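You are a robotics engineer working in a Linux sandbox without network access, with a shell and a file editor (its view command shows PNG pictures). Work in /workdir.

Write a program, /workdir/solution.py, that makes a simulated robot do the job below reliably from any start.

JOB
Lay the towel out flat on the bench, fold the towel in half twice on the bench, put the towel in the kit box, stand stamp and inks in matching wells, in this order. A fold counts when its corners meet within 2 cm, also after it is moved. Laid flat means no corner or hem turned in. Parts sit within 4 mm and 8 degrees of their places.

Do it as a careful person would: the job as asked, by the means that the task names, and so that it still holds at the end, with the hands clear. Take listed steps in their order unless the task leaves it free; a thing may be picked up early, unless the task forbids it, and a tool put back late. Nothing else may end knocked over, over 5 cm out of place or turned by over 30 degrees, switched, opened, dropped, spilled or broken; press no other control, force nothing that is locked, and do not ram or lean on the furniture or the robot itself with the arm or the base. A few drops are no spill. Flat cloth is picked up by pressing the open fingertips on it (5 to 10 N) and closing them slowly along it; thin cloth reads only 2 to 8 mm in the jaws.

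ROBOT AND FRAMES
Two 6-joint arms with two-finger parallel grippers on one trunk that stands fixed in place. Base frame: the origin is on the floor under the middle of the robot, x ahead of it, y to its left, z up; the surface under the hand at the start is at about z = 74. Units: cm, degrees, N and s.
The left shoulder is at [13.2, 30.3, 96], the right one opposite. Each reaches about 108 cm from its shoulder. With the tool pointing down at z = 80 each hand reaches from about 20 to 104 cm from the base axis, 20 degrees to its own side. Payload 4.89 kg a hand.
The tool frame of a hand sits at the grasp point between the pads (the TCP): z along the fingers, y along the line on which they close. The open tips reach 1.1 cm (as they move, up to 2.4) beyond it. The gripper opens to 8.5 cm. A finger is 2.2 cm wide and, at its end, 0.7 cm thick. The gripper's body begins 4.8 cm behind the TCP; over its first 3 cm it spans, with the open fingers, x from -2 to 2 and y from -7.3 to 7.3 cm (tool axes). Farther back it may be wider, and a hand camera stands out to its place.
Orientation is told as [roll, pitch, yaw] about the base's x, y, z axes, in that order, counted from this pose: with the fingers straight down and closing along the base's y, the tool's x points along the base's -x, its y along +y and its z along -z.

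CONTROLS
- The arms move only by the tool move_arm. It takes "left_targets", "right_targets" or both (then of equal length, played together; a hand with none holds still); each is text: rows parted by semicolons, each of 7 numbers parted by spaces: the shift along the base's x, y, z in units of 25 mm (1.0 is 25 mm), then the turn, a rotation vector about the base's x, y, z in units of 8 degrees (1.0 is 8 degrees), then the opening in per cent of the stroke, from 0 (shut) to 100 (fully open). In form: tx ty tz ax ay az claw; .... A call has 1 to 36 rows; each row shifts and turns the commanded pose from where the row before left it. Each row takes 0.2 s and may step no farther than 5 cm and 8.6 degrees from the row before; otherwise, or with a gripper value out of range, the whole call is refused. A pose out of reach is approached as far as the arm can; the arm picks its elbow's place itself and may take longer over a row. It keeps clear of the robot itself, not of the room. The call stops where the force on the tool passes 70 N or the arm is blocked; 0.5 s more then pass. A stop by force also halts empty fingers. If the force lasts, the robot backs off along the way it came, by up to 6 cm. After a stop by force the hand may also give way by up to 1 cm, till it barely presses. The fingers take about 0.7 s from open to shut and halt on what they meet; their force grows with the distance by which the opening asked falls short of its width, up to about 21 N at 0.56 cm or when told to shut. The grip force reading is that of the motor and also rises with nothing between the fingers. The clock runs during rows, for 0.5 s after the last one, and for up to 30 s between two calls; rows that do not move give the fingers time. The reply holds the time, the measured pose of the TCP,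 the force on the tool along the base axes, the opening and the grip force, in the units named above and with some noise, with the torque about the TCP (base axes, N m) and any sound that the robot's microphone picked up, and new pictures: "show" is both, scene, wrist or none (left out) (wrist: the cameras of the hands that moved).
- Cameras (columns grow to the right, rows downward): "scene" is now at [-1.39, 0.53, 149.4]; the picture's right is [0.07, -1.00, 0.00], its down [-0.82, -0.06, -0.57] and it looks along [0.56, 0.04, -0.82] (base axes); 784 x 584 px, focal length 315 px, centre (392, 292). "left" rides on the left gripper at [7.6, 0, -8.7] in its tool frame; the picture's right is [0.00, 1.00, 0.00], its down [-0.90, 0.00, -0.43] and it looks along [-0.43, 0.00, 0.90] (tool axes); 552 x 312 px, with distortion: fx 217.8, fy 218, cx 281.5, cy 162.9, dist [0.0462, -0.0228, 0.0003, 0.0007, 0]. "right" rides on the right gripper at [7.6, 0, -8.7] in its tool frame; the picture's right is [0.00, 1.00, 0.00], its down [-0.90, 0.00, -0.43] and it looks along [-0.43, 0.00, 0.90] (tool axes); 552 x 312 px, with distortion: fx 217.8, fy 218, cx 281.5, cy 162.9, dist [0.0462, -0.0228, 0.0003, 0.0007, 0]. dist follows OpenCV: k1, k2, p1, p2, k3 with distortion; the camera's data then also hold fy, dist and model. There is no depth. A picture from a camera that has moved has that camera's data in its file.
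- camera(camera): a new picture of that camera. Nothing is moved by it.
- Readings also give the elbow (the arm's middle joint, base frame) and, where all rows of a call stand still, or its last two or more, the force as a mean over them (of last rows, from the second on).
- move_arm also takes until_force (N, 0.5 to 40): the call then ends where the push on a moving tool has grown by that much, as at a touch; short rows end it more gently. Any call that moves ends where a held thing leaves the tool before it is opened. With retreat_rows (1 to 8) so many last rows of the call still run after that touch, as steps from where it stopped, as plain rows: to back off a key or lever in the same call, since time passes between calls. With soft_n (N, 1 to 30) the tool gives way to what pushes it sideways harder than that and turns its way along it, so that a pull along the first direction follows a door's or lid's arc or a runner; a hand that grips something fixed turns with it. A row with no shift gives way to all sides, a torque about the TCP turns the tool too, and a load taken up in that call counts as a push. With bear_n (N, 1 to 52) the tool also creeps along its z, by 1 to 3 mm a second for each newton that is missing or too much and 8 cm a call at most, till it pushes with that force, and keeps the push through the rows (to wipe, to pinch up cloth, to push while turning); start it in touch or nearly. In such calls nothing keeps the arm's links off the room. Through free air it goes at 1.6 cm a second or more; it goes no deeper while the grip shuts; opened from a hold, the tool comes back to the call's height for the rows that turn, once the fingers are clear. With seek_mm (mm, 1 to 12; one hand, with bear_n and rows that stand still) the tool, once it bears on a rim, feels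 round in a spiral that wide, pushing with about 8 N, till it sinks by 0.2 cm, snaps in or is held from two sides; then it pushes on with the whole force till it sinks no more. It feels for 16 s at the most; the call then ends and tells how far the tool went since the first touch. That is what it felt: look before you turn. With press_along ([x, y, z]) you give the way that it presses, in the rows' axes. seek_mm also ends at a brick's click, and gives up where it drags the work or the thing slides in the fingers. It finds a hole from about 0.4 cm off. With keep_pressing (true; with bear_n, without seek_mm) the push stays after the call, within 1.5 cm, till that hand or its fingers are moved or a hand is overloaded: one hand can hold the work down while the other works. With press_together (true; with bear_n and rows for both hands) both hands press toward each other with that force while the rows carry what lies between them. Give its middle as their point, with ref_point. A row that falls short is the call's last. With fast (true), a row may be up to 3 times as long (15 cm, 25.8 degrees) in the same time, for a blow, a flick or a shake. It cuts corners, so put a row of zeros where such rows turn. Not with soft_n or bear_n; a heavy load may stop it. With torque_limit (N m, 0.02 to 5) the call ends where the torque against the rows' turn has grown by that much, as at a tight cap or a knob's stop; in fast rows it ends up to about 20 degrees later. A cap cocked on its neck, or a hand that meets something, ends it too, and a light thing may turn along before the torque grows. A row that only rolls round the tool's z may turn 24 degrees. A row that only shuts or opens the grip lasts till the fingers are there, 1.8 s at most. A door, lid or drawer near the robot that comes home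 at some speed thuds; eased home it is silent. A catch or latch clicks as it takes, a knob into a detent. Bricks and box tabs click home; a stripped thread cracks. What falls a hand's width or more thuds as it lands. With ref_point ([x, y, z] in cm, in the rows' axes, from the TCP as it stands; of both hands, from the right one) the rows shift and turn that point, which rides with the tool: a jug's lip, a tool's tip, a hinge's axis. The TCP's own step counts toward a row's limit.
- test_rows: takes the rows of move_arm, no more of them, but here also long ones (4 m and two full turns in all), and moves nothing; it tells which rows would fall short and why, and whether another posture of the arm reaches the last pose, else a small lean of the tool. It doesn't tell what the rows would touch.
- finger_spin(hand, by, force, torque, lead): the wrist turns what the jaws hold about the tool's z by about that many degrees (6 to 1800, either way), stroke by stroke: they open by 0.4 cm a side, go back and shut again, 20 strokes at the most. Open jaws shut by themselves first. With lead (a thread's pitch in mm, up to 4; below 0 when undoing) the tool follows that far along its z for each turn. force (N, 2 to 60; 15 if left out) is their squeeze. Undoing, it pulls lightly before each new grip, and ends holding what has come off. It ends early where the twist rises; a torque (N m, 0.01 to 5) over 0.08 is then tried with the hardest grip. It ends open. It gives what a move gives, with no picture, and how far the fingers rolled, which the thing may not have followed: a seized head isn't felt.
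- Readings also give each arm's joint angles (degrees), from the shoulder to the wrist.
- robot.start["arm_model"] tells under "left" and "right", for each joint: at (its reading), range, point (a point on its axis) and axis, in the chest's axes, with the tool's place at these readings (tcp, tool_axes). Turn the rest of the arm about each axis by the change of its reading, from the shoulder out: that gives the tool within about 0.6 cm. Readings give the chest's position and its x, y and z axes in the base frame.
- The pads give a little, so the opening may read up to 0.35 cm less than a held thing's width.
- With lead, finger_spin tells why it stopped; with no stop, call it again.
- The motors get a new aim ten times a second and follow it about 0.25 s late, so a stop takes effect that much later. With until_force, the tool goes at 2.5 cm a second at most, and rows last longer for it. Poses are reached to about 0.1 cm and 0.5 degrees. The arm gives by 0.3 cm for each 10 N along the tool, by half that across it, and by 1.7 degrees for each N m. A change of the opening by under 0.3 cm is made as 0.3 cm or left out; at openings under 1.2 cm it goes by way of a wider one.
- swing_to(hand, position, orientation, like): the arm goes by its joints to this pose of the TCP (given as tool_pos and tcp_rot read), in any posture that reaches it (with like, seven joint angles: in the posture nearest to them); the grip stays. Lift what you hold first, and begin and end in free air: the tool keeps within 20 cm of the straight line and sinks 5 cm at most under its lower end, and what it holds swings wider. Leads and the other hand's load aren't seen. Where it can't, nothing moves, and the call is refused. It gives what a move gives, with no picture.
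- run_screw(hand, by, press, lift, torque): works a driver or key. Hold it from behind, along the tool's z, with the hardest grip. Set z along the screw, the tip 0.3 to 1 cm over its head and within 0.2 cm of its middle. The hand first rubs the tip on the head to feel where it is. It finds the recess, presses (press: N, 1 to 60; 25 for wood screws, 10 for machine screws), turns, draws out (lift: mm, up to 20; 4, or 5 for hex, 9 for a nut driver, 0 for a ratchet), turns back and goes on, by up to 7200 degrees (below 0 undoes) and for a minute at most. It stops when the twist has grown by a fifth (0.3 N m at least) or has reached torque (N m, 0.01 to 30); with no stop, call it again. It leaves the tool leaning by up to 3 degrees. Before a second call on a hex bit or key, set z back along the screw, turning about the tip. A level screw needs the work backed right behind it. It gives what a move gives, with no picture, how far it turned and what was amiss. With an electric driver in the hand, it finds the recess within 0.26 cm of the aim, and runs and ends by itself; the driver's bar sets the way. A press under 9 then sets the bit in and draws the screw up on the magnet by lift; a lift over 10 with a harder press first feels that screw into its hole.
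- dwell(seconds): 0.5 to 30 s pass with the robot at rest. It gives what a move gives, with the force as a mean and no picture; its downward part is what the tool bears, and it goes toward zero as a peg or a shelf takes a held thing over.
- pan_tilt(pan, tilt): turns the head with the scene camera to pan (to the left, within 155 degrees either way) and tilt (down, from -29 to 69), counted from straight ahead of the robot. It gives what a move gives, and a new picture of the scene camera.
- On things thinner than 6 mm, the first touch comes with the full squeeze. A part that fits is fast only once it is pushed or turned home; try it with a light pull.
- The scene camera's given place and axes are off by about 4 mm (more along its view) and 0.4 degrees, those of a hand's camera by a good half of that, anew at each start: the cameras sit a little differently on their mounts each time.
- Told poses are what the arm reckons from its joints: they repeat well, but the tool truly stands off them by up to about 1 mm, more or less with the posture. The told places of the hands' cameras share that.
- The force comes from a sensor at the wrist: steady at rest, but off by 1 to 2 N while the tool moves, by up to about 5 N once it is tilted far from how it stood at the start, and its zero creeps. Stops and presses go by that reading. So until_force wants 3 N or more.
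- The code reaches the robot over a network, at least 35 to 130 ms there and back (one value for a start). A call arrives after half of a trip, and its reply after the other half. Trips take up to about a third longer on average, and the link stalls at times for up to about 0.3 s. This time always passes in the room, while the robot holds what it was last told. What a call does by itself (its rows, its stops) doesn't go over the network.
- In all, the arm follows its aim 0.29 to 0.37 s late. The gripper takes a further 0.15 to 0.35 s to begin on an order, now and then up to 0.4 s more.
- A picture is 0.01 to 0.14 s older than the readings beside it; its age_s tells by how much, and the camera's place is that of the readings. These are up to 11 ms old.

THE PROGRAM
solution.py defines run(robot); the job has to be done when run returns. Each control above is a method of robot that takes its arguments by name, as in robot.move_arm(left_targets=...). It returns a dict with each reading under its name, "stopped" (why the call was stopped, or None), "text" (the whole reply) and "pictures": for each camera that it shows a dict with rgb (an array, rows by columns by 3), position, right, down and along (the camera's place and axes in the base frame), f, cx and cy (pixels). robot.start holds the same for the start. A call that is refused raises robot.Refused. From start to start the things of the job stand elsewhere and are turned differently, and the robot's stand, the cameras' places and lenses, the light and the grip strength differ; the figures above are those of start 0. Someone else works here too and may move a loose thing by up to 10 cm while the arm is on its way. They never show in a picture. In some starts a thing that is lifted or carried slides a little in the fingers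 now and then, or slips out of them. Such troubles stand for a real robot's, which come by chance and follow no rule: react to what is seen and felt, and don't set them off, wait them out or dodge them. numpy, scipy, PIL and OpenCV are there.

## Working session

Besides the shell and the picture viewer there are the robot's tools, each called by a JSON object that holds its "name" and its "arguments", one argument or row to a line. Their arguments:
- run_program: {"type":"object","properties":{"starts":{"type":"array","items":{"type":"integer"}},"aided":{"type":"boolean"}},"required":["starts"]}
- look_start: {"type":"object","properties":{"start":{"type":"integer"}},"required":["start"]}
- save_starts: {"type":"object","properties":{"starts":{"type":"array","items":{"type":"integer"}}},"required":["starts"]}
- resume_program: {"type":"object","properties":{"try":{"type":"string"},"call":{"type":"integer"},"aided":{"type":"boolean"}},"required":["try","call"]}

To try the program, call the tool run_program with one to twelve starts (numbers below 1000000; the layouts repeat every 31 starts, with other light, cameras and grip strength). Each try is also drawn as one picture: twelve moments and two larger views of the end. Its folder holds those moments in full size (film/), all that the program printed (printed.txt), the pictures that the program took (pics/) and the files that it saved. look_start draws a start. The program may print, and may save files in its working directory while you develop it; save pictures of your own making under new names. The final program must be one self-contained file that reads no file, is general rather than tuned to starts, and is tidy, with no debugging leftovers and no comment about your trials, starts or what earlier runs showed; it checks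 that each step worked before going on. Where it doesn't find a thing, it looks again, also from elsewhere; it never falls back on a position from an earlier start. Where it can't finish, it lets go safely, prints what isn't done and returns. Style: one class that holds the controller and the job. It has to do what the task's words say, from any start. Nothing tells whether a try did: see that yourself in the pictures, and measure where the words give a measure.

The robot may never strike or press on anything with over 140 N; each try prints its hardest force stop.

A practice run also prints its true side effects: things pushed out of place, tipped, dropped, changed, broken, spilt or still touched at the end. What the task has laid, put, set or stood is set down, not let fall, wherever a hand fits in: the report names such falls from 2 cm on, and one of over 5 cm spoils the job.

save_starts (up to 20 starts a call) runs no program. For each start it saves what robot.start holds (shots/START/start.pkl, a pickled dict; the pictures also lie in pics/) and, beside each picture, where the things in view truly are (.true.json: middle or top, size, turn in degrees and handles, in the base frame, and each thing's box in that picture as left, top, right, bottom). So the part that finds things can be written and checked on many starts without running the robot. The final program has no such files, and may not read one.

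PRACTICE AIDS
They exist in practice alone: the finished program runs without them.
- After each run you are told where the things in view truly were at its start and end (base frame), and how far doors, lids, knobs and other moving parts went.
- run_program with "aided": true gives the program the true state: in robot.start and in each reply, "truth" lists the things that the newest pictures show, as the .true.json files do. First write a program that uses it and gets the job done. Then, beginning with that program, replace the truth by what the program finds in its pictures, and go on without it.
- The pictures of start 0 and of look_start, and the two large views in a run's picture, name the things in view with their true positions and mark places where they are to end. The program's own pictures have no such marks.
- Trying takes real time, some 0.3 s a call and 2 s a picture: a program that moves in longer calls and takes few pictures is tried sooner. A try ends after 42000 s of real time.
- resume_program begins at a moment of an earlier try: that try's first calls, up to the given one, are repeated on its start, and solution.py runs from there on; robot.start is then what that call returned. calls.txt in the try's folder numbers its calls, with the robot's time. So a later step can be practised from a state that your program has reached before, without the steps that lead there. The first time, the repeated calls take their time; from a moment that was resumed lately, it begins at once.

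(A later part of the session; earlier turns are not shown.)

{"name": "run_program", "arguments": {
  "starts": [0,1,3,4,7,9,12,16,17,22,26,29],
  "aided": true
}}

```text
start 0: the program ran to its end; ended at 456 s after 164 calls; force stops 0; side effects: none; picture: runs/042_start0/film.png
truly, at the start (base frame, cm): towel middle [58.6, 82.1, 76.2], its own corners [[53.9, 94.4, 74.1], [63.9, 83.2, 74.1], [48.6, 74.0, 74.4], [61.6, 92.4, 74.1]], 18% lying open; bench top [67.3, 15.5, 74.0], turned -90.0 degrees; kit box top [43.8, 23.8, 74.5], turned -90.0 degrees; dot stamp middle [47.8, -0.6, 77.6], turned -175.0 degrees; red ink pot middle [54.4, -0.1, 76.9], turned -85.0 degrees; yellow ink pot middle [41.2, -1.1, 76.9], turned -85.0 degrees; green ink pot middle [34.6, -1.6, 76.9], turned -85.0 degrees; blue ink pot middle [60.9, 0.5, 76.9], turned -85.0 degrees; ink tray middle [47.8, -0.6, 74.5], turned -85.0 degrees; kit box middle [43.8, 20.5, 75.8], turned -90.0 degrees
truly, at the end (base frame, cm): towel middle [83.2, 0.6, 74.2], its own corners [[66.0, 20.5, 74.1], [67.2, -20.5, 75.9], [100.0, -23.1, 74.1], [97.8, 22.7, 75.1]], 93% lying open; bench top [67.3, 15.5, 74.0], turned -90.0 degrees; kit box top [43.8, 23.8, 74.5], turned -90.0 degrees; dot stamp middle [47.8, -0.6, 77.6], turned -175.0 degrees; red ink pot middle [54.4, -0.1, 76.9], turned -85.0 degrees; yellow ink pot middle [41.2, -1.1, 76.9], turned -85.0 degrees; green ink pot middle [34.6, -1.6, 76.9], turned -85.0 degrees; blue ink pot middle [60.9, 0.5, 76.9], turned -85.0 degrees; yellow t-shirt middle [62.0, -42.5, 76.2], its own corners (two of the hem, then the upper outer ends) [[56.9, -44.8, 74.3], [62.4, -41.9, 74.2], [65.2, -48.7, 74.1], [57.6, -31.0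, 74.1]], the middle of its top edge [66.5, -39.0, 74.2], 22% lying open
EXC <run_path>.Late

start 1: the program ran to its end; ended at 412 s after 190 calls; force stops 0; side effects: none; picture: runs/042_start1/film.png
truly, at the start (base frame, cm): towel middle [75.6, 25.4, 76.8], its own corners [[71.7, 38.5, 74.1], [82.8, 27.7, 74.1], [62.9, 14.8, 74.1], [74.1, 34.4, 78.4]], 15% lying open; bench top [82.3, -29.5, 74.0], turned -90.0 degrees; kit box top [58.8, -21.2, 74.5], turned -90.0 degrees; dot stamp middle [59.9, -47.3, 77.6], turned -177.0 degrees; red ink pot middle [66.5, -47.0, 76.9], turned -87.0 degrees; yellow ink pot middle [53.4, -47.7, 76.9], turned -87.0 degrees; green ink pot middle [46.8, -48.0, 76.9], turned -87.0 degrees; blue ink pot middle [73.1, -46.6, 76.9], turned -87.0 degrees; ink tray middle [59.9, -47.3, 74.5], turned -87.0 degrees; kit box middle [58.8, -24.5, 75.8], turned -90.0 degrees
truly, at the end (base frame, cm): towel middle [66.6, 19.7, 74.3], its own corners [[58.5, 44.2, 74.1], [55.4, -3.0, 74.1], [66.5, -4.4, 74.4], [68.0, 41.5, 75.1]], 61% lying open; bench top [82.3, -29.5, 74.0], turned -90.0 degrees; kit box top [58.8, -21.2, 74.5], turned -90.0 degrees; dot stamp middle [59.9, -47.3, 77.6], turned -177.0 degrees; red ink pot middle [66.5, -47.0, 76.9], turned -87.0 degrees; yellow ink pot middle [53.4, -47.7, 76.9], turned -87.0 degrees; kit box middle [58.8, -24.5, 75.8], turned -90.0 degrees
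EXC <run_path>.Late

start 3: the program ran to its end; ended at 442 s after 183 calls; force stops 0; side effects: none; picture: runs/042_start3/film.png
truly, at the start (base frame, cm): towel middle [79.0, 38.4, 76.7], its own corners [[74.9, 51.4, 74.1], [85.2, 40.2, 74.1], [67.4, 31.9, 74.1], [78.8, 51.9, 77.3]], 17% lying open; bench top [82.3, -19.5, 74.0], turned -90.0 degrees; kit box top [58.8, -11.2, 74.5], turned -90.0 degrees; dot stamp middle [59.2, -36.7, 77.8], turned 178.0 degrees; red ink pot middle [67.3, -35.8, 76.9], turned -55.0 degrees; yellow ink pot middle [53.2, -38.3, 76.9], turned -82.0 degrees; green ink pot middle [46.7, -39.2, 76.9], turned -82.0 degrees; blue ink pot middle [72.8, -35.6, 76.9], turned -82.0 degrees; ink tray middle [59.8, -37.4, 74.5], turned -82.0 degrees; kit box middle [58.8, -14.5, 75.8], turned -90.0 degrees
truly, at the end (base frame, cm): towel middle [64.8, 31.3, 74.4], its own corners [[72.5, 56.6, 74.1], [80.6, 10.2, 74.1], [50.4, 7.4, 74.9], [53.1, 51.7, 75.3]], 78% lying open; bench top [82.3, -19.5, 74.0], turned -90.0 degrees; kit box top [58.8, -11.3, 74.5], turned -90.0 degrees; dot stamp middle [59.2, -36.7, 77.8], turned 178.0 degrees; red ink pot middle [67.3, -35.8, 76.9], turned -55.0 degrees; yellow ink pot middle [53.2, -38.3, 76.9], turned -82.0 degrees; green ink pot middle [46.7, -39.2, 76.9], turned -82.0 degrees; blue ink pot middle [72.8, -35.6, 76.9], turned -82.0 degrees; kit box middle [58.8, -14.6, 75.8], turned -90.0 degrees
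EXC <run_path>.Late

start 4: the program ran to its end; ended at 409 s after 144 calls; force stops 0; side effects: none; picture: runs/042_start4/film.png
truly, at the start (base frame, cm): towel middle [75.1, 41.6, 76.3], its own corners [[68.3, 52.7, 74.1], [80.9, 44.3, 74.1], [68.9, 32.4, 74.1], [69.4, 52.3, 74.3]], 17% lying open; bench top [87.3, -14.5, 74.0], turned -90.0 degrees; kit box top [63.8, -6.2, 74.5], turned -90.0 degrees; dot stamp middle [68.7, -31.5, 77.6], turned -172.0 degrees; red ink pot middle [75.2, -30.6, 76.9], turned -82.0 degrees; yellow ink pot middle [62.2, -32.4, 76.9], turned -82.0 degrees; green ink pot middle [55.6, -33.3, 76.9], turned -82.0 degrees; blue ink pot middle [81.8, -29.7, 76.9], turned -82.0 degrees; ink tray middle [68.7, -31.5, 74.5], turned -82.0 degrees; kit box middle [63.8, -9.5, 75.8], turned -90.0 degrees
truly, at the end (base frame, cm): towel middle [68.4, 32.7, 74.2], its own corners [[83.3, 8.8, 74.1], [83.7, 54.3, 74.1], [51.4, 55.2, 75.2], [51.8, 13.0, 75.3]], 93% lying open; bench top [87.3, -14.5, 74.0], turned -90.0 degrees; kit box top [63.8, -6.2, 74.5], turned -90.0 degrees; dot stamp middle [68.7, -31.5, 77.6], turned -172.0 degrees; red ink pot middle [75.2, -30.6, 76.9], turned -82.0 degrees; yellow ink pot middle [62.2, -32.4, 76.9], turned -82.0 degrees; green ink pot middle [55.6, -33.3, 76.9], turned -82.0 degrees; blue ink pot middle [81.8, -29.7, 76.9], turned -82.0 degrees; kit box middle [63.8, -9.5, 75.8], turned -90.0 degrees; ink tray middle [68.7, -31.5, 74.5], turned -82.0 degrees
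EXC <run_path>.Late

start 7: the program ran to its end; ended at 488 s after 168 calls; force stops 0; side effects: none; picture: runs/042_start7/film.png
truly, at the start (base frame, cm): towel middle [60.6, 33.3, 76.6], its own corners [[58.7, 46.6, 74.1], [66.7, 32.7, 74.1], [50.8, 26.0, 74.1], [65.0, 42.7, 76.1]], 16% lying open; bench top [77.3, -24.5, 74.0], turned -90.0 degrees; kit box top [53.8, -16.2, 74.5], turned -90.0 degrees; dot stamp middle [56.8, -43.5, 77.6], turned -176.0 degrees; red ink pot middle [63.4, -43.1, 76.9], turned -86.0 degrees; yellow ink pot middle [50.3, -44.0, 76.9], turned -86.0 degrees; green ink pot middle [43.7, -44.4, 76.9], turned -86.0 degrees; blue ink pot middle [70.0, -42.6, 76.9], turned -86.0 degrees; ink tray middle [56.8, -43.5, 74.5], turned -86.0 degrees; kit box middle [53.8, -19.5, 75.8], turned -90.0 degrees; yellow t-shirt middle [72.0, -82.5, 76.2], its own corners (two of the hem, then the upper outer ends) [[67.0, -84.8, 74.3], [72.4, -81.9, 74.2], [75.3, -88.7, 74.1], [67.6, -71.0, 74.1]], the middle of its top edge [76.6, -79.0, 74.2], 22% lying open
truly, at the end (base frame, cm): towel middle [62.2, 24.0, 74.3], its own corners [[52.4, -0.1, 74.1], [50.5, 45.9, 74.1], [61.1, 47.0, 75.1], [63.5, 1.0, 74.6]], 61% lying open; bench top [77.3, -24.5, 74.0], turned -90.0 degrees; kit box top [53.7, -16.5, 74.5], turned -90.0 degrees; yellow ink pot middle [50.3, -44.0, 76.9], turned -86.0 degrees; kit box middle [53.7, -19.8, 75.8], turned -90.0 degrees
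EXC <run_path>.Late

start 9: the program ran to its end; ended at 415 s after 157 calls; force stops 0; side effects: none; picture: runs/042_start9/film.png
truly, at the start (base frame, cm): towel middle [85.5, 32.2, 76.3], its own corners [[83.5, 45.6, 74.1], [91.1, 31.8, 74.1], [71.7, 26.9, 74.1], [89.0, 45.1, 74.7]], 20% lying open; bench top [92.3, -29.5, 74.0], turned -90.0 degrees; kit box top [68.8, -21.2, 74.5], turned -90.0 degrees; dot stamp middle [72.2, -46.4, 77.6], turned -174.0 degrees; red ink pot middle [78.7, -45.6, 76.9], turned -84.0 degrees; yellow ink pot middle [65.6, -47.1, 76.9], turned -84.0 degrees; green ink pot middle [59.1, -47.8, 76.9], turned -84.0 degrees; blue ink pot middle [85.3, -44.9, 76.9], turned -84.0 degrees; kit box middle [68.8, -24.5, 75.8], turned -90.0 degrees; ink tray middle [72.2, -46.4, 74.5], turned -84.0 degrees
truly, at the end (base frame, cm): towel middle [74.5, 20.3, 74.2], its own corners [[91.1, -3.5, 74.7], [87.8, 43.4, 74.1], [57.6, 43.1, 74.1], [56.7, -2.4, 74.1]], 96% lying open; bench top [92.3, -29.5, 74.0], turned -90.0 degrees; kit box top [68.8, -21.3, 74.5], turned -90.0 degrees; dot stamp middle [72.2, -46.4, 77.6], turned -174.0 degrees; red ink pot middle [78.7, -45.6, 76.9], turned -84.0 degrees; yellow ink pot middle [65.6, -47.1, 76.9], turned -84.0 degrees; green ink pot middle [59.1, -47.8, 76.9], turned -84.0 degrees; blue ink pot middle [85.3, -44.9, 76.9], turned -84.0 degrees; kit box middle [68.8, -24.6, 75.8], turned -90.0 degrees
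EXC <run_path>.Late

start 12: the program ran to its end; ended at 407 s after 177 calls; force stops 0; side effects: none; picture: runs/042_start12/film.png
truly, at the start (base frame, cm): towel middle [57.1, 67.9, 76.3], its own corners [[51.2, 80.2, 74.1], [62.8, 69.7, 74.1], [49.2, 58.2, 74.5], [58.3, 79.4, 75.4]], 19% lying open; bench top [62.3, 10.5, 74.0], turned -90.0 degrees; kit box top [38.8, 18.8, 74.5], turned -90.0 degrees; dot stamp middle [40.7, -8.0, 77.6], turned -177.0 degrees; red ink pot middle [47.3, -7.6, 76.9], turned -87.0 degrees; yellow ink pot middle [34.1, -8.3, 76.9], turned -87.0 degrees; green ink pot middle [27.5, -8.6, 76.9], turned -87.0 degrees; blue ink pot middle [53.9, -7.3, 76.9], turned -87.0 degrees; kit box middle [38.8, 15.5, 75.8], turned -90.0 degrees; ink tray middle [40.7, -8.0, 74.5], turned -87.0 degrees
truly, at the end (base frame, cm): towel middle [75.3, 25.4, 74.1], its own corners [[92.8, 2.5, 74.1], [90.8, 49.1, 74.7], [58.1, 48.6, 74.5], [60.3, 4.1, 75.0]], 99% lying open; bench top [62.3, 10.5, 74.0], turned -90.0 degrees; kit box top [38.8, 18.8, 74.5], turned -90.0 degrees; dot stamp middle [40.7, -8.0, 77.6], turned -177.0 degrees; red ink pot middle [47.3, -7.6, 76.9], turned -87.0 degrees; yellow ink pot middle [34.1, -8.3, 76.9], turned -87.0 degrees; green ink pot middle [27.5, -8.6, 76.9], turned -87.0 degrees; blue ink pot middle [53.9, -7.3, 76.9], turned -87.0 degrees; ink tray middle [40.7, -8.0, 74.5], turned -87.0 degrees; kit box middle [38.8, 15.5, 75.8], turned -90.0 degrees
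EXC <run_path>.Late

start 16: the program ran to its end; ended at 408 s after 171 calls; force stops 0; side effects: none; picture: runs/042_start16/film.png
truly, at the start (base frame, cm): towel middle [68.4, 85.1, 77.0], its own corners [[62.0, 96.3, 74.1], [74.4, 87.3, 74.1], [59.4, 74.8, 74.1], [69.8, 95.5, 79.1]], 14% lying open; bench top [72.3, 20.5, 74.0], turned -90.0 degrees; kit box top [48.8, 28.8, 74.5], turned -90.0 degrees; dot stamp middle [53.6, 0.7, 77.6], turned 176.0 degrees; red ink pot middle [60.2, 0.2, 76.9], turned -94.0 degrees; yellow ink pot middle [47.0, 1.2, 76.9], turned -94.0 degrees; green ink pot middle [40.4, 1.6, 76.9], turned -94.0 degrees; blue ink pot middle [66.8, -0.2, 76.9], turned -94.0 degrees; ink tray middle [53.6, 0.7, 74.5], turned -94.0 degrees; kit box middle [48.8, 25.5, 75.8], turned -90.0 degrees
truly, at the end (base frame, cm): towel middle [87.1, 5.9, 74.2], its own corners [[102.0, 30.8, 74.7], [104.1, -16.6, 75.2], [73.4, -18.1, 74.1], [75.4, 24.7, 74.5]], 89% lying open; bench top [72.3, 20.5, 74.0], turned -90.0 degrees; kit box top [48.8, 28.8, 74.5], turned -90.0 degrees; dot stamp middle [53.6, 0.7, 77.6], turned 176.0 degrees; red ink pot middle [60.2, 0.2, 76.9], turned -94.0 degrees; yellow ink pot middle [47.0, 1.2, 76.9], turned -94.0 degrees; green ink pot middle [40.4, 1.6, 76.9], turned -94.0 degrees; blue ink pot middle [66.8, -0.2, 76.9], turned -94.0 degrees
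EXC <run_path>.Late

start 17: the program ran to its end; ended at 433 s after 206 calls; force stops 0; side effects: none; picture: runs/042_start17/film.png
truly, at the start (base frame, cm): towel middle [94.3, 36.6, 76.5], its own corners [[89.0, 48.9, 74.2], [100.1, 38.1, 74.1], [84.3, 32.8, 74.1], [95.1, 47.9, 77.5]], 19% lying open; bench top [102.3, -19.5, 74.0], turned -90.0 degrees; kit box top [78.8, -11.2, 74.5], turned -90.0 degrees; dot stamp middle [82.3, -36.9, 77.6], turned 173.0 degrees; red ink pot middle [88.9, -37.7, 76.9], turned -97.0 degrees; yellow ink pot middle [75.8, -36.0, 76.9], turned -97.0 degrees; green ink pot middle [69.3, -35.2, 76.9], turned -97.0 degrees; blue ink pot middle [95.2, -37.4, 76.9], turned -163.0 degrees; ink tray middle [82.3, -36.9, 74.5], turned -97.0 degrees; kit box middle [78.8, -14.5, 75.8], turned -90.0 degrees
truly, at the end (base frame, cm): towel middle [77.2, 29.3, 74.5], its own corners [[87.1, 4.7, 75.2], [87.9, 50.4, 74.4], [78.4, 53.5, 74.1], [75.5, 6.7, 75.0]], 59% lying open; bench top [102.3, -19.5, 74.0], turned -90.0 degrees; kit box top [78.8, -11.2, 74.5], turned -90.0 degrees; blue ink pot middle [95.2, -37.4, 76.9], turned -163.0 degrees; kit box middle [78.8, -14.5, 75.8], turned -90.0 degrees
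EXC <run_path>.Late

start 22: the program ran to its end; ended at 459 s after 196 calls; force stops 0; side effects: none; picture: runs/042_start22/film.png
truly, at the start (base frame, cm): towel middle [74.1, 66.5, 76.9], its own corners [[65.5, 76.5, 74.1], [79.3, 69.9, 74.2], [66.8, 53.8, 74.1], [70.6, 76.8, 79.0]], 16% lying open; bench top [77.3, 10.5, 74.0], turned -90.0 degrees; kit box top [53.8, 18.8, 74.5], turned -90.0 degrees; dot stamp middle [54.7, -8.7, 77.6], turned 175.0 degrees; red ink pot middle [61.3, -9.2, 76.9], turned -95.0 degrees; yellow ink pot middle [48.2, -8.1, 76.9], turned -95.0 degrees; green ink pot middle [41.6, -7.6, 76.9], turned -95.0 degrees; blue ink pot middle [66.9, -8.7, 76.9], turned -12.0 degrees; ink tray middle [54.7, -8.7, 74.5], turned -95.0 degrees; kit box middle [53.8, 15.5, 75.8], turned -90.0 degrees
truly, at the end (base frame, cm): towel middle [86.5, 0.3, 74.2], its own corners [[75.9, 23.9, 74.1], [75.7, -20.4, 75.3], [88.2, -23.4, 74.3], [87.3, 23.6, 74.3]], 65% lying open; bench top [77.3, 10.5, 74.0], turned -90.0 degrees; kit box top [53.8, 18.8, 74.5], turned -90.0 degrees; dot stamp middle [54.7, -8.7, 77.6], turned 175.0 degrees; red ink pot middle [61.3, -9.2, 76.9], turned -95.0 degrees; yellow ink pot middle [48.2, -8.1, 76.9], turned -95.0 degrees; green ink pot middle [41.6, -7.6, 76.9], turned -95.0 degrees; blue ink pot middle [66.9, -8.7, 76.9], turned -12.0 degrees; yellow t-shirt middle [72.0, -47.5, 76.2], its own corners (two of the hem, then the upper outer ends) [[66.9, -49.8, 74.3], [72.4, -46.9, 74.2], [75.2, -53.7, 74.1], [67.6, -36.0, 74.1]], the middle of its top edge [76.5, -44.0, 74.2], 22% lying open; kit box middle [53.8, 15.5, 75.8], turned -90.0 degrees; ink tray middle [54.7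, -8.7, 74.5], turned -95.0 degrees
EXC <run_path>.Late

start 26: the program ran to its end; ended at 437 s after 165 calls; force stops 0; side effects: none; picture: runs/042_start26/film.png
truly, at the start (base frame, cm): towel middle [58.1, 37.4, 76.6], its own corners [[52.1, 49.3, 74.1], [64.3, 38.7, 74.1], [48.5, 27.5, 74.1], [56.6, 47.9, 75.9]], 17% lying open; bench top [72.3, -19.5, 74.0], turned -90.0 degrees; kit box top [48.8, -11.2, 74.5], turned -90.0 degrees; dot stamp middle [50.6, -39.1, 77.6], turned 180.0 degrees; red ink pot middle [57.2, -39.1, 76.9], turned -90.0 degrees; yellow ink pot middle [43.7, -40.0, 76.9], turned 153.0 degrees; green ink pot middle [37.4, -39.0, 76.9], turned -90.0 degrees; blue ink pot middle [63.8, -39.1, 76.9], turned -90.0 degrees; ink tray middle [50.6, -39.1, 74.5], turned -90.0 degrees; kit box middle [48.8, -14.5, 75.8], turned -90.0 degrees; yellow t-shirt middle [67.0, -77.5, 76.2], its own corners (two of the hem, then the upper outer ends) [[61.9, -79.8, 74.3], [67.4, -76.9, 74.2], [70.2, -83.7, 74.1], [62.6, -66.0, 74.1]], the middle of its top edge [71.5, -74.0, 74.2], 22% lying open
truly, at the end (base frame, cm): towel middle [74.6, 25.2, 74.4], its own corners [[89.4, 47.3, 74.1], [85.6, 4.0, 75.1], [58.1, 16.5, 74.1], [66.0, 45.6, 74.1]], 71% lying open; bench top [72.3, -19.5, 74.0], turned -90.0 degrees; kit box top [48.8, -11.2, 74.5], turned -90.0 degrees; green ink pot middle [37.4, -39.0, 76.9], turned -90.0 degrees; kit box middle [48.8, -14.5, 75.8], turned -90.0 degrees
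EXC <run_path>.Late

start 29: the program ran to its end; ended at 484 s after 185 calls; force stops 0; side effects: none; picture: runs/042_start29/film.png
truly, at the start (base frame, cm): towel middle [75.5, 8.5, 76.5], its own corners [[66.1, 18.9, 74.1], [80.6, 13.0, 74.1], [66.6, -3.4, 74.1], [73.0, 19.3, 76.6]], 18% lying open; bench top [87.3, -54.5, 74.0], turned -90.0 degrees; kit box top [63.8, -46.2, 74.5], turned -90.0 degrees; dot stamp middle [68.6, -71.1, 77.6], turned -175.0 degrees; red ink pot middle [76.4, -71.1, 76.9], turned -84.0 degrees; yellow ink pot middle [62.0, -71.6, 76.9], turned -85.0 degrees; green ink pot middle [55.4, -72.2, 76.9], turned -85.0 degrees; blue ink pot middle [81.7, -70.1, 76.9], turned -85.0 degrees; kit box middle [63.8, -49.5, 75.8], turned -90.0 degrees; ink tray middle [68.6, -71.1, 74.5], turned -85.0 degrees
truly, at the end (base frame, cm): towel middle [68.4, -6.0, 74.2], its own corners [[85.1, 17.7, 74.5], [85.0, -29.0, 75.3], [54.7, -28.4, 74.1], [52.9, 15.4, 74.1]], 93% lying open; bench top [87.3, -54.5, 74.0], turned -90.0 degrees; kit box top [63.8, -46.2, 74.5], turned -90.0 degrees; dot stamp middle [68.6, -71.1, 77.6], turned -175.0 degrees; red ink pot middle [76.4, -71.1, 76.9], turned -84.0 degrees; yellow ink pot middle [62.0, -71.6, 76.9], turned -85.0 degrees; green ink pot middle [55.4, -72.2, 76.9], turned -85.0 degrees; blue ink pot middle [81.7, -70.1, 76.9], turned -85.0 degrees; kit box middle [63.8, -49.5, 75.8], turned -90.0 degrees
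EXC <run_path>.Late
```

```bash
cd /workdir; cat > dev/rl.sh <<'E'
for d in $(ls -d runs/$1_* | sort -t t -k3 -n); do echo "== $d"; grep -E ">> (FLAT|REL|ERR|pinch)" $d/log.txt | grep -B1 -E "FLAT|mid|ERR|end" | grep -v -E "^--" | awk '/FLAT/{p="";print;next} /pinch/{p=$0;next} {if(p)print p; p=""; print}' | sed -E 's/lean [0-9]+ sl [0-9]+ sw -?[0-9]+//g; s/>> (REL )?//; s/ +/ /g'; done
E
bash dev/rl.sh 042 | grep -v "T.open"
```

```text
== runs/042_start0
 j.phase=''; shape=j.lay_flat(); log('FLAT',j.n,round(j.state['time']))
== runs/042_start1
FLAT 43 92
pinch 48 l w 0.3 c3 [ 0.1 -0.1 0.5] r w 0.27 c2 [0.1 0.5 1.5] 
T.mid 52 l c3 T[-18.2,-1.3,7.4] B[8.6,1.2,0.1] r c2 T[-18.4,-0.7,8.5] B[8.6,-1.7,0.0] top 9.0
T.end 59 l c3 T[-2.0,-1.4,0.1] B[8.3,1.3,0.1] r c2 T[-0.4,-1.0,0.3] B[8.5,-1.7,0.0] top 2.9
pinch 66 l w 0.19 c0 [-0. -0.8 0.8] r w 0.23 c1 [ 0. 0.8 -0. ] 
T.mid 70 l c0 T[-14.5,-0.5,7.6] B[8.6,-2.3,0.9] r c1 T[-13.0,-0.6,6.9] B[8.6,1.3,0.0] top 8.8
T.end 77 l c0 T[-3.3,-0.8,1.2] B[8.6,-2.3,0.9] r c1 T[-2.7,-0.4,0.1] B[8.3,1.4,0.0] top 1.9
pinch 87 l w 0.19 c3 [-1.1 -1. -1.9] r w 0.0 c2 [ 0.1 0.6 -2.6] 
ERR 87 hem missed
FLAT 134 303
pinch 139 l w 0.3 c3 [ 0.2 -0.2 1.1] r w 0.95 c2 [ 0.4 -1. 1.1] 
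T.mid 143 l c3 T[-11.5,-1.1,8.1] B[8.6,1.3,0.0] r c2 T[-19.0,-2.4,7.9] B[8.6,-3.1,0.0] top 8.6
T.end 150 l c3 T[-1.5,-0.8,0.9] B[7.8,1.1,0.0] r c2 T[-1.9,-2.2,1.4] B[8.7,-3.1,0.0] top 2.6
pinch 157 l w 0.19 c0 [-1.6 -0.7 -2.7] r w 0.23 c1 [0.1 1. 0.1] 
T.mid 161 l c0 T[-9.8,0.2,2.5] B[8.6,1.1,1.4] r c1 T[-18.4,-0.4,7.2] B[8.6,-2.7,1.2] top 9.0
T.end 168 l c0 T[-8.1,-0.4,0.2] B[8.8,0.9,1.3] r c1 T[-3.9,-0.5,0.2] B[9.0,-2.7,1.2] top 2.1
pinch 175 l w 0.27 c3 [ 0.2 -1.5 1.7] r w 0.23 c2 [0.1 2. 0.2] 
T.mid 179 l c3 T[-14.4,0.3,8.9] B[8.6,2.1,0.0] r c2 T[-16.3,0.6,7.2] B[8.6,-1.1,0.0] top 9.0
T.end 186 l c3 T[-2.0,-0.6,1.0] B[7.5,2.1,0.0] r c2 T[-2.4,0.3,0.3] B[8.7,-1.1,0.0] top 1.9
 j.phase=''; shape=j.lay_flat(); log('FLAT',j.n,round(j.state['time']))
== runs/042_start3
 j.phase=''; shape=j.lay_flat(); log('FLAT',j.n,round(j.state['time']))
== runs/042_start4
 j.phase=''; shape=j.lay_flat(); log('FLAT',j.n,round(j.state['time']))
== runs/042_start7
FLAT 131 410
pinch 136 l w 0.23 c1 [0.1 1. 1.4] r w 0.31 c0 [ 1.4 2.5 -0.4] 
T.mid 140 l c1 T[-19.4,-2.3,8.3] B[8.6,-2.5,0.5] r c0 T[-13.0,1.2,6.7] B[8.6,3.2,0.5] top 10.4
T.end 147 l c1 T[-2.0,-2.3,1.4] B[8.7,-2.1,0.5] r c0 T[-2.3,2.1,0.2] B[8.5,3.1,0.5] top 2.6
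pinch 157 l w 0.23 c2 [ 0.2 -0.2 1.5] r w 0.23 c3 [-0. 0.9 0.2] 
T.mid 161 l c2 T[-18.2,-1.1,8.5] B[8.6,-1.7,0.0] r c3 T[-16.7,-0.4,7.4] B[8.6,0.4,0.0] top 9.1
T.end 168 l c2 T[-2.0,-0.6,1.0] B[8.6,-1.7,0.0] r c3 T[-2.8,-0.5,0.5] B[8.3,0.6,0.0] top 2.1
== runs/042_start9
 j.phase=''; shape=j.lay_flat(); log('FLAT',j.n,round(j.state['time']))
== runs/042_start12
FLAT 85 217
pinch 90 l w 0.24 c2 [ 0.1 -1.3 1.6] r w 0.24 c3 [-0. -0.5 0.1] 
T.mid 94 l c2 T[-18.8,0.0,8.6] B[8.6,-1.2,0.0] r c3 T[-16.8,-1.8,7.1] B[8.6,-0.0,0.0] top 9.6
T.end 101 l c2 T[-6.3,-0.3,1.2] B[8.6,-1.1,0.0] r c3 T[-5.6,-2.1,0.6] B[8.3,-0.2,0.0] top 1.8
pinch 108 l w 0.24 c1 [ 0.1 -1. -0.4] r w 0.24 c0 [ 0. 1.3 -2.6] 
T.mid 112 l c1 T[-17.3,-0.3,6.6] B[8.6,-0.4,0.0] r c0 T[-12.3,-0.3,4.6] B[8.6,-1.2,0.9] top 9.0
T.end 119 l c1 T[-3.5,-0.8,0.2] B[8.7,-0.3,0.0] r c0 T[-2.2,-0.5,0.2] B[7.7,-1.2,0.9] top 2.2
pinch 126 l w 0.24 c2 [ 0.1 -0.5 0.6] r w 0.0 c3 [-0.4 1. -1.7] 
ERR 126 hem missed
 j.phase=''; shape=j.lay_flat(); log('FLAT',j.n,round(j.state['time']))
== runs/042_start16
FLAT 98 207
pinch 103 l w 0.26 c3 [1.6 1.2 0.9] r w 0.32 c2 [ 0. -1.1 1.3] 
T.mid 107 l c3 T[-16.4,-2.4,7.7] B[8.6,0.1,0.0] r c2 T[-16.3,-2.3,8.3] B[8.6,-0.7,0.0] top 8.6
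T.end 114 l c3 T[-1.4,-2.8,1.8] B[8.7,0.2,0.0] r c2 T[-3.0,-1.6,2.3] B[8.6,-0.7,0.0] top 2.4
pinch 121 l w 0.26 c0 [ 0. -1.3 0.2] r w 1.25 c1 [-0.3 0.9 0.5] 
T.mid 125 l c0 T[-14.1,-0.0,7.1] B[8.6,-3.1,0.0] r c1 T[-15.2,-0.2,7.2] B[8.6,0.5,0.0] top 8.8
T.end 132 l c0 T[-4.0,0.1,0.3] B[8.6,-3.1,0.0] r c1 T[-3.4,-0.9,0.5] B[8.5,0.6,0.0] top 2.0
 j.phase=''; shape=j.lay_flat(); log('FLAT',j.n,round(j.state['time']))
== runs/042_start17
FLAT 94 209
pinch 99 l w 0.21 c1 [0.1 0.5 1.1] r w 0.29 c0 [ 0.1 1.8 -0. ] 
T.mid 103 l c1 T[-17.4,-1.8,8.1] B[8.6,-2.2,0.8] r c0 T[-17.2,0.5,6.6] B[8.6,0.6,0.0] top 9.4
T.end 110 l c1 T[-1.4,-1.4,0.2] B[8.6,-2.1,0.8] r c0 T[-3.7,-0.2,1.1] B[8.5,0.6,0.0] top 2.3
FLAT 132 289
pinch 137 l w 0.23 c2 [0.1 0. 1.9] r w 0.23 c3 [ 0. -0. -0.1] 
T.mid 141 l c2 T[-16.9,-1.3,9.0] B[8.6,-0.8,0.0] r c3 T[-17.2,-1.4,7.0] B[8.6,-0.3,0.0] top 9.1
T.end 148 l c2 T[-1.7,-0.7,1.4] B[8.3,-0.6,0.0] r c3 T[-4.0,-1.8,0.1] B[8.3,0.1,0.0] top 3.2
pinch 155 l w 0.23 c1 [ 0.1 -0.2 0.7] r w 0.23 c0 [0.1 0.4 1.1] 
T.mid 159 l c1 T[-17.8,-1.2,7.7] B[8.6,0.7,0.8] r c0 T[-17.8,-0.6,7.9] B[8.6,-1.6,0.0] top 9.1
T.end 166 l c1 T[-1.1,-1.3,0.3] B[7.8,1.2,0.8] r c0 T[-2.2,-1.3,1.1] B[8.6,-1.6,0.0] top 1.9
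pinch 175 l w 0.23 c2 [ 0. -0.4 1.9] r w 0.23 c3 [ 0.1 0.4 -0.1] 
T.mid 179 l c2 T[-17.1,-1.0,8.9] B[8.6,-1.7,0.0] r c3 T[-16.8,-1.0,6.8] B[8.6,0.2,0.3] top 9.0
T.end 186 l c2 T[-1.0,-0.2,0.2] B[8.3,-1.5,0.0] r c3 T[-3.0,-0.9,0.4] B[8.6,0.2,0.3] top 3.5
 j.phase=''; shape=j.lay_flat(); log('FLAT',j.n,round(j.state['time']))
== runs/042_start22
FLAT 75 182
pinch 80 l w 0.95 c0 [ 0.4 -1.7 2.3] r w 0.36 c1 [ 0.2 -0.1 1.4] 
T.mid 84 l c0 T[-17.9,0.5,9.0] B[8.6,-1.7,0.0] r c1 T[-17.3,-1.3,8.4] B[8.6,0.4,0.0] top 9.1
T.end 91 l c0 T[-1.1,-0.6,1.5] B[8.6,-1.7,0.0] r c1 T[-2.6,-1.3,1.7] B[8.1,0.8,0.0] top 1.8
pinch 98 l w 0.25 c3 [ 0.1 -1.2 -0. ] r w 0.92 c2 [0.4 1.3 0.1] 
T.mid 102 l c3 T[-13.1,-0.0,6.9] B[8.6,0.8,0.1] r c2 T[-16.6,-0.3,6.7] B[8.6,-4.2,0.2] top 8.6
T.end 109 l c3 T[-2.9,-0.1,0.3] B[6.9,0.9,0.1] r c2 T[-2.0,-0.6,0.2] B[8.7,-4.3,0.0] top 1.9
FLAT 162 388
pinch 167 l w 0.25 c0 [ 0.1 -0.1 2.3] r w 0.2 c1 [ 0. -0.7 0.9] 
T.mid 171 l c0 T[-17.2,-1.1,9.2] B[8.6,-0.4,0.0] r c1 T[-18.6,-2.0,8.0] B[8.6,0.3,0.0] top 9.3
T.end 178 l c0 T[-2.2,-0.9,1.8] B[8.3,-0.6,0.0] r c1 T[-0.6,-1.9,1.5] B[8.4,0.7,0.0] top 2.0
pinch 185 l w 0.28 c3 [ 0. -1.1 0.1] r w 0.25 c2 [0.1 1.1 0. ] 
T.mid 189 l c3 T[-16.9,-0.2,6.9] B[8.6,0.3,0.0] r c2 T[-17.1,-0.2,7.0] B[8.6,-3.1,1.2] top 8.7
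T.end 196 l c3 T[-2.8,-0.0,0.2] B[8.6,0.3,0.0] r c2 T[-3.9,-0.2,0.2] B[8.6,-3.2,1.2] top 1.9
== runs/042_start26
 j.phase=''; shape=j.lay_flat(); log('FLAT',j.n,round(j.state['time']))
== runs/042_start29
FLAT 85 207
pinch 90 l w 0.25 c3 [-0. -0.8 0. ] r w 0.32 c2 [ 0.1 -0.5 1.2] 
S.mid 93 l c3 T[-15.2,-0.6,8.1] B[8.6,-1.3,0.9] r c2 T[-13.0,-1.7,9.2] B[8.6,0.9,0.5] top 10.4
S.hold 94 l c3 T[-4.0,-0.6,1.3] B[8.6,-1.3,0.9] r c2 T[-3.3,-1.7,2.2] B[7.9,1.2,0.4] top 3.2
S.end 100 l c3 T[-5.6,-0.7,0.5] B[8.6,-1.3,0.9] r c2 T[-1.1,-1.2,0.4] B[7.9,1.2,0.5] top 1.9
FLAT 131 317
pinch 136 l w 0.25 c0 [ 0. -0.8 0.1] r w 0.25 c1 [ 0.1 0.8 -0. ] 
T.mid 140 l c0 T[-16.9,-0.5,7.2] B[8.6,-1.9,0.0] r c1 T[-14.2,-0.5,7.1] B[8.6,-0.7,0.8] top 9.0
T.end 147 l c0 T[-3.9,-0.8,0.2] B[8.6,-1.9,0.0] r c1 T[-3.3,0.0,0.2] B[8.1,-0.5,0.9] top 2.0
 j.phase=''; shape=j.lay_flat(); log('FLAT',j.n,round(j.state['time']))
```

```bash
cd /workdir; grep -h -E "REL T.(hold|open|end)" runs/042_start{1,12,17,29}/log.txt | sed -E 's/B\[[^]]*\]//g; s/>> REL//' | paste - - - | cut -c1-220; cat > dev/rz2.py <<'E'
# raw hand pictures round REL lines: rz2.py run:call ...
import sys,re; sys.path.insert(0,'dev')
from off import *
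T=[]
for spec in sys.argv[2:]:
    run,*ns=spec.split(':')
    for n in map(int,ns):
        j,p=replay(run,n); im=np.clip((p.rgb-150)*1.5+140,0,255).astype(np.uint8)[...,::-1].copy()
        for k in j.truth['towel']['own_corners']:
            u=j.project(p,k)
            if np.isfinite(u).all(): cv2.circle(im,tuple(int(x) for x in u),3,(255,0,255))
        im=im[:,60:-60].copy(); cv2.putText(im,f'{run[9:]}/{n}',(3,14),0,.5,(0,0,255)); T.append(im)
sheet(T,int(sys.argv[1]))
E
rm -f tmp/a.png; python3 dev/rz2.py 4 042_start29:142:143:146:147 042_start12:96:97:100:101 042_start17:105:106:109:110
```

```text
 T.hold 53 l c3 T[-4.2,-1.2,1.0]  r c2 T[-4.4,-0.7,2.1]  top 2.8	 T.open 56 l c3 T[-2.0,-1.4,0.1]  r c2 T[-0.4,-1.0,0.3]  top 2.9	 T.end 59 l c3 T[-2.0,-1.4,0.1]  r c2 T[-0.4,-1.0,0.3]  top 2.9
 T.hold 71 l c0 T[-4.4,-0.5,1.3]  r c1 T[-4.3,-0.6,0.8]  top 2.6	 T.open 74 l c0 T[-3.3,-0.8,1.2]  r c1 T[-2.7,-0.4,0.1]  top 1.9	 T.end 77 l c0 T[-3.3,-0.8,1.2]  r c1 T[-2.7,-0.4,0.1]  top 1.9
 T.hold 144 l c3 T[-4.4,-1.1,1.7]  r c2 T[-4.0,-2.5,1.7]  top 2.6	 T.open 147 l c3 T[-1.5,-0.8,0.9]  r c2 T[-1.9,-2.2,1.4]  top 2.6	 T.end 150 l c3 T[-1.5,-0.8,0.9]  r c2 T[-1.9,-2.2,1.4]  top 2.6
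 T.hold 162 l c0 T[-8.3,-0.5,0.3]  r c1 T[-4.3,-0.3,0.6]  top 2.4	 T.open 165 l c0 T[-8.2,-0.5,0.2]  r c1 T[-3.9,-0.5,0.2]  top 2.1	 T.end 168 l c0 T[-8.1,-0.4,0.2]  r c1 T[-3.9,-0.5,0.2]  top 2.1
 T.hold 180 l c3 T[-4.4,0.3,2.3]  r c2 T[-4.2,0.6,0.7]  top 2.5	 T.open 183 l c3 T[-2.0,-0.6,1.0]  r c2 T[-2.4,0.3,0.3]  top 1.9	 T.end 186 l c3 T[-2.0,-0.6,1.0]  r c2 T[-2.4,0.3,0.3]  top 1.9
 T.hold 95 l c2 T[-4.5,-0.1,2.2]  r c3 T[-4.4,-1.8,0.6]  top 3.1	 T.open 98 l c2 T[-4.6,-1.0,3.3]  r c3 T[-4.5,-2.4,2.1]  top 3.8	 T.end 101 l c2 T[-6.3,-0.3,1.2]  r c3 T[-5.6,-2.1,0.6]  top 1.8
 T.hold 113 l c1 T[-4.2,-0.4,0.1]  r c0 T[-4.5,-0.4,0.2]  top 2.7	 T.open 116 l c1 T[-3.5,-0.8,0.2]  r c0 T[-2.2,-0.5,0.2]  top 2.2	 T.end 119 l c1 T[-3.5,-0.8,0.2]  r c0 T[-2.2,-0.5,0.2]  top 2.2
 T.hold 104 l c1 T[-4.3,-1.7,1.7]  r c0 T[-4.2,0.5,0.5]  top 3.0	 T.open 107 l c1 T[-1.4,-1.4,0.2]  r c0 T[-3.7,-0.2,1.1]  top 2.2	 T.end 110 l c1 T[-1.4,-1.4,0.2]  r c0 T[-3.7,-0.2,1.1]  top 2.3
 T.hold 142 l c2 T[-4.5,-1.3,2.4]  r c3 T[-4.4,-1.4,0.5]  top 2.8	 T.open 145 l c2 T[-1.7,-0.7,1.4]  r c3 T[-4.0,-1.8,0.1]  top 3.2	 T.end 148 l c2 T[-1.7,-0.7,1.4]  r c3 T[-4.0,-1.8,0.1]  top 3.2
 T.hold 160 l c1 T[-4.3,-1.2,1.2]  r c0 T[-4.5,-0.9,2.1]  top 2.7	 T.open 163 l c1 T[-1.1,-1.3,0.3]  r c0 T[-2.3,-1.1,1.1]  top 2.0	 T.end 166 l c1 T[-1.1,-1.3,0.3]  r c0 T[-2.2,-1.3,1.1]  top 1.9
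 T.hold 180 l c2 T[-4.5,-0.9,2.5]  r c3 T[-4.4,-1.0,1.2]  top 2.9	 T.open 183 l c2 T[-1.0,-0.2,0.2]  r c3 T[-3.0,-0.9,0.4]  top 3.5	 T.end 186 l c2 T[-1.0,-0.2,0.2]  r c3 T[-3.0,-0.9,0.4]  top 3.5
 T.hold 141 l c0 T[-4.3,-0.6,0.6]  r c1 T[-4.3,-0.5,0.6]  top 2.4	 T.open 144 l c0 T[-3.9,-0.7,0.2]  r c1 T[-3.3,0.0,0.2]  top 2.0	 T.end 147 l c0 T[-3.9,-0.8,0.2]  r c1 T[-3.3,0.0,0.2]  top 2.0
```

View /workdir/tmp/a.png

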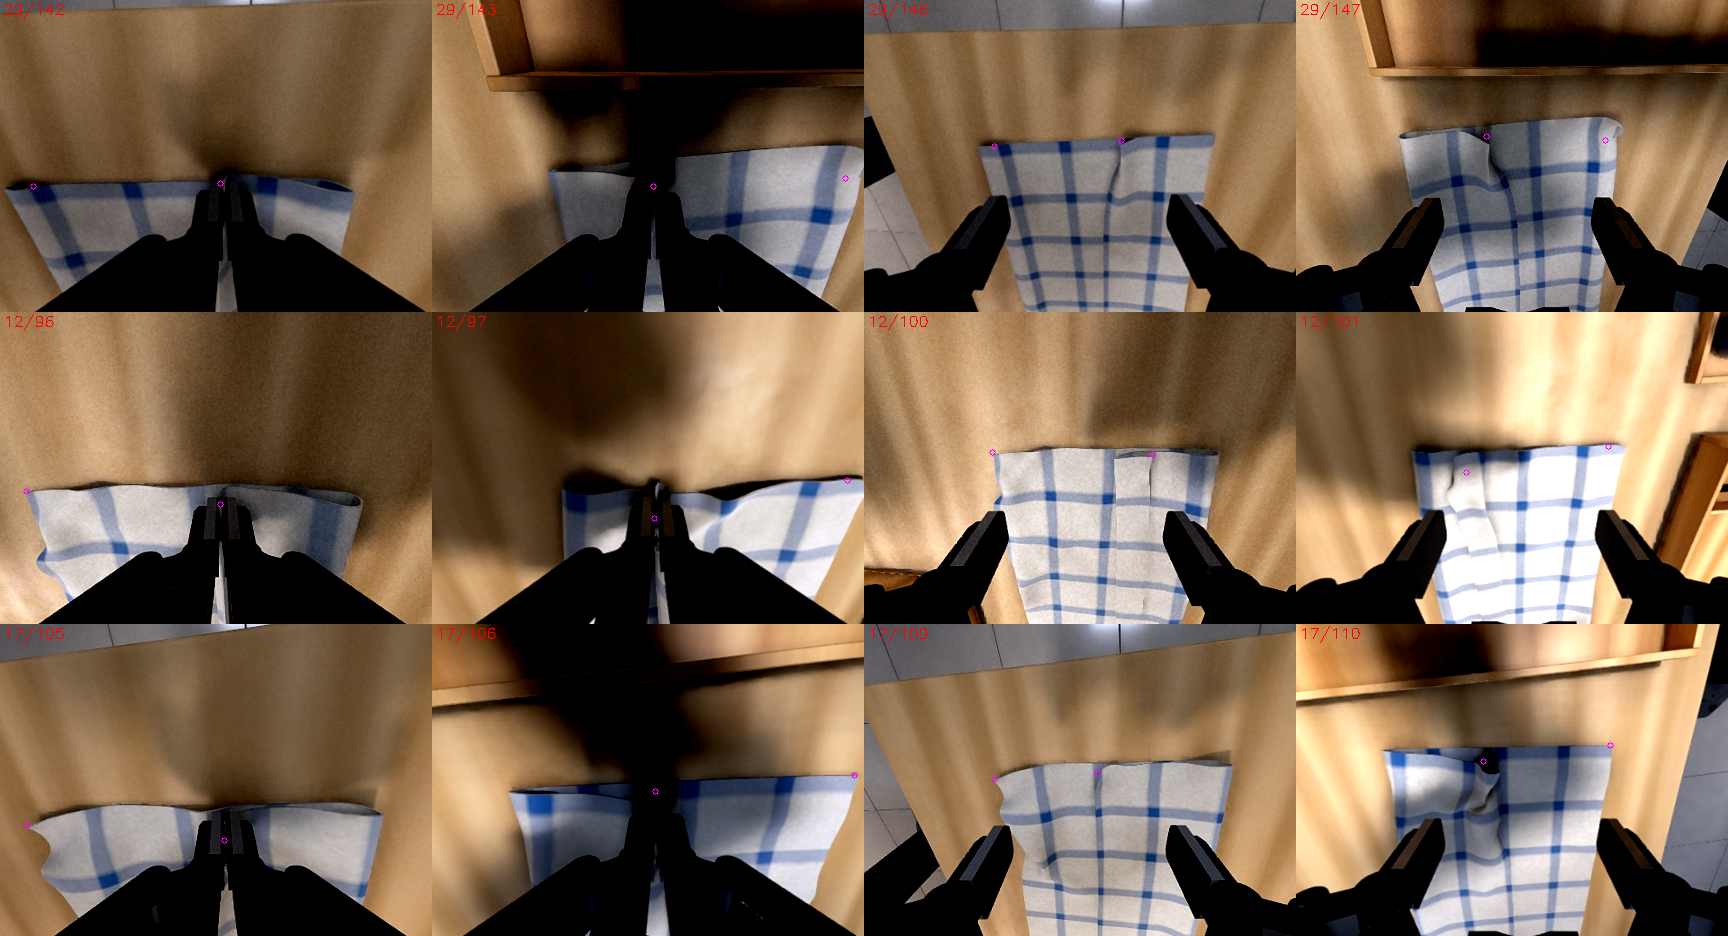

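```bash
cd /workdir; ls tmp | tr '\n' ' '; for r in $(ls runs | cut -c1-3 | sort -u); do d=$(ls -d runs/${r}_* | head -1); echo -n "$r($(ls -d runs/${r}_* | wc -l)) "; grep -ho "def [a-z_]*\(fold\|hang\|crease\|ridge\)[a-z_0-9]*" $d/solution.py | cut -c5- | tr '\n' ' '; echo; done
```

```text
a.png c.py e.py f.py f2.py fake.py feas.py fk3.py g.py i.py k.py l l.png m0.png m1.png m2.png m3.png m4.png p.py ps.py q.py r.png s.py sh13.pkl sh15.pkl src_016 src_029 src_031 src_035 src_038 src_039 src_040 tr.txt x.py z.py z2.py z3.py 003(1) 
004(4) 
005(1) 
006(1) 
007(6) 
008(8) 
009(6) 
010(10) 
011(4) 
012(1) 
013(6) 
014(1) 
015(9) fold_lengthwise 
016(8) fold_lengthwise 
017(8) fold_lengthwise fold_paths 
018(1) fold_lengthwise fold_paths hang 
019(1) fold_lengthwise fold_paths hang end_fold 
020(1) fold_lengthwise fold_paths hang end_fold 
021(1) fold_lengthwise fold_paths hang end_fold 
022(1) fold_lengthwise fold_paths hang end_fold 
023(1) fold_lengthwise fold_paths hang end_fold 
024(1) fold_lengthwise fold_paths hang end_fold fold2 
025(1) fold_lengthwise fold_paths hang end_fold fold2 
026(1) fold_lengthwise fold_paths hang end_fold fold2 end_fold 
027(1) fold_lengthwise fold_paths hang end_fold fold2 end_fold 
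028(1) fold_lengthwise fold_paths hang end_fold fold2 end_fold 
029(1) fold_lengthwise fold_paths hang end_fold fold2 end_fold 
030(8) fold_lengthwise fold_crosswise 
031(8) fold_lengthwise fold_crosswise 
032(1) fold_lengthwise fold_crosswise 
033(1) fold_lengthwise fold_crosswise 
034(12) fold_lengthwise fold_crosswise 
035(6) fold_lengthwise fold_crosswise 
036(1) fold_lengthwise fold_crosswise ridge 
037(1) fold_lengthwise fold_crosswise 
038(12) fold_lengthwise fold_crosswise 
039(12) overhang fold_lengthwise fold_crosswise 
040(12) overhang fold_lengthwise fold_crosswise 
041(12) overhang fold_lengthwise fold_crosswise fold_hem 
042(12) overhang fold_lengthwise fold_crosswise 
```

```bash
cd /workdir; d=$(ls -d runs/036_*); sed -n '/^def ridge/,$p' $d/solution.py | head -50; grep ">>" $d/log.txt | grep -v -E "SEEN|CORN" | cut -c1-150 | head -50; grep -c . $d/log.txt
```

```text
def ridge(j,points,way,opening=6.4,force=8):
    poses={h:j.stance(h,p,way,opening) for h,p in points.items()}; log('>> poses',poses)
    j.touch_down(poses,dict.fromkeys(poses,opening))
    j.stroke({h:way*1e-3 for h in poses},0.0,force,(4,10,3))
    j.lift(poses,3,step=1.0)
def lay(j,ends,way,L,yaws=None,floor=BENCH_Z,reserve=5):
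    paths={}
    for h,e in ends.items():
        last=j.laying_pose(h,e,floor+1.3,yaws[h] if yaws else j.pose(h)[3],way)
        paths[h]=[j.at(e-(L+reserve)*way,floor+L+2.5,last[3]),j.at(e-(L+reserve-4)*way,floor+L-1.5,last[3],last[4:6]/2),j.shifted(last,-3*way,floor+3),last]
    j.carry({h:[j.shifted(j.pose(h),z=max(p[0][2],j.pose(h)[2])),p[0]] for h,p in paths.items()},step=2.0,ease=5)
    snap(j,'hang',ends)
    j.carry({h:p[1:] for h,p in paths.items()},step=1.5,ease=3)
    snap(j,'laid',ends)
@resumed
def run(j):
    j.towel_near=j.site.centre
    shape=j.find_towel(); c=j.corners_of(shape); way=j.unit(c['far']['left'].ahead+c['far']['right'].ahead)
    j.call('pan_tilt',pan=j.heading(shape.centre),tilt=40.)
    pts={h:(c['far'][h].point+c['near'][h].point)/2-3*c['far'][h].aside for h in HANDS}
    ridge(j,pts,way); snap(j,'pinched')
    lay(j,{h:p-1*way for h,p in pts.items()},way,15.0)
    j.release({h:way for h in HANDS}); j.towel_near=shape.centre-8*way
    shape=j.find_towel(); snap(j,'f1',['left']); c=j.corners_of(shape); way=j.unit(c['far']['left'].aside+c['near']['left'].aside)
    mid=j.box_round(shape).corners.mean(axis=0); h='left'
    ridge(j,{h:mid},way,force=10); snap(j,'pinched',[h])
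    lay(j,{h:mid+12*way+5*j.site.ahead},way,21.5)
    j.release({h:way}); j.towel_near=mid
    shape=j.find_towel(36); snap(j,'f2',[h]); c=j.corners_of(shape); way=j.unit(c['far']['left'].aside+c['near']['left'].aside)
    g=j.edge_grip(h,(c['far']['left'].point+c['near']['left'].point)/2,way,3.2,4*LAYER)
    j.pinch({h:g},g.thickness); snap(j,'pinched',[h])
    j.carry({h:[j.at(j.pose(h)[:2]-12*way,BENCH_Z+28,j.pose(h)[3])]},step=2.0,ease=5)
    inward=-j.box.along; yaw=j.pose(h)[3]+j.wrap(j.heading(inward)-j.heading(way))
    lay(j,{h:j.box.bay+10*inward},inward,21.5,{h:yaw},TRAY_Z)
    j.release({h:inward},draw=1.4); j.towel_near=j.box.bay
    j.find_towel(36); snap(j,'box',[h])
>> resumed 034_start16:78
>> poses {'left': array([ 89.3,  22.3,  74. , -90.6,  -0. ,   0. ]), 'right': array([ 90.5, -18.5,  74. ,  89.4,   0. ,   0. ])}
>> K pinched 11 [[-12.9,23.4,0.0],[-11.9,-24.0,1.2],[14.6,-24.7,0.2],[13.4,22.3,0.1]] top 4.8 [0.29, 0.26]
>> K hang 15 [[-23.4,24.2,4.6],[-21.7,-22.4,2.7],[-17.5,-24.7,4.1],[-19.1,22.1,3.7]] top 19.6 [0.29, 0.26]
>> K laid 19 [[-14.2,23.5,0.0],[-13.7,-23.5,0.7],[-9.1,-25.2,0.0],[-10.3,21.8,0.0]] top 3.6 [0.29, 0.29]
>> K f1 27 [[-14.1,23.5,0.0],[-13.8,-23.5,0.5],[-9.2,-25.2,0.0],[-10.3,21.7,0.0]] top 2.4 [8.51]
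>> poses {'left': array([83. ,  2. , 74. ,  1.9,  0. ,  0. ])}
>> K pinched 33 [[-14.9,19.6,0.0],[-13.7,-21.1,0.5],[-8.9,-23.2,0.0],[-10.1,19.3,0.0]] top 6.2 [0.29]
>> K hang 36 [[-4.5,-14.3,1.3],[-1.9,-18.6,2.9],[2.2,-14.1,0.0],[0.4,-14.0,1.7]] top 26.9 [0.29]
>> K laid 39 [[-7.9,-9.2,0.0],[-6.6,-9.8,0.8],[-0.9,-12.4,0.3],[-2.4,-7.8,1.6]] top 4.2 [0.26]
>> K f2 50 [[-7.9,-9.2,0.0],[-6.5,-9.9,0.7],[-0.8,-12.5,0.3],[-2.3,-7.9,1.5]] top 4.2 [8.51]
>> pinch 54 l w 0.19 c3 [-18.7   3.6  -1.2] lean 5 sw 0
>> K pinched 56 [[-7.9,-9.1,0.0],[-6.5,-9.6,1.3],[-0.7,-12.2,0.3],[-2.3,-7.7,1.5]] top 4.4 [0.19]
>> K hang 60 [[-22.9,16.4,2.2],[-23.2,24.4,1.7],[-12.6,18.6,1.6],[-12.9,31.9,1.3]] top 25.7 [0.19]
>> K laid 63 [[-29.0,15.5,0.6],[-27.8,24.9,1.5],[-22.9,22.6,1.4],[-22.8,36.2,1.5]] top 5.3 [0.19]
>> K box 73 [[-29.0,15.5,0.6],[-27.8,24.9,1.4],[-22.9,22.7,1.4],[-22.8,36.2,1.5]] top 5.3 [8.48]
96
```

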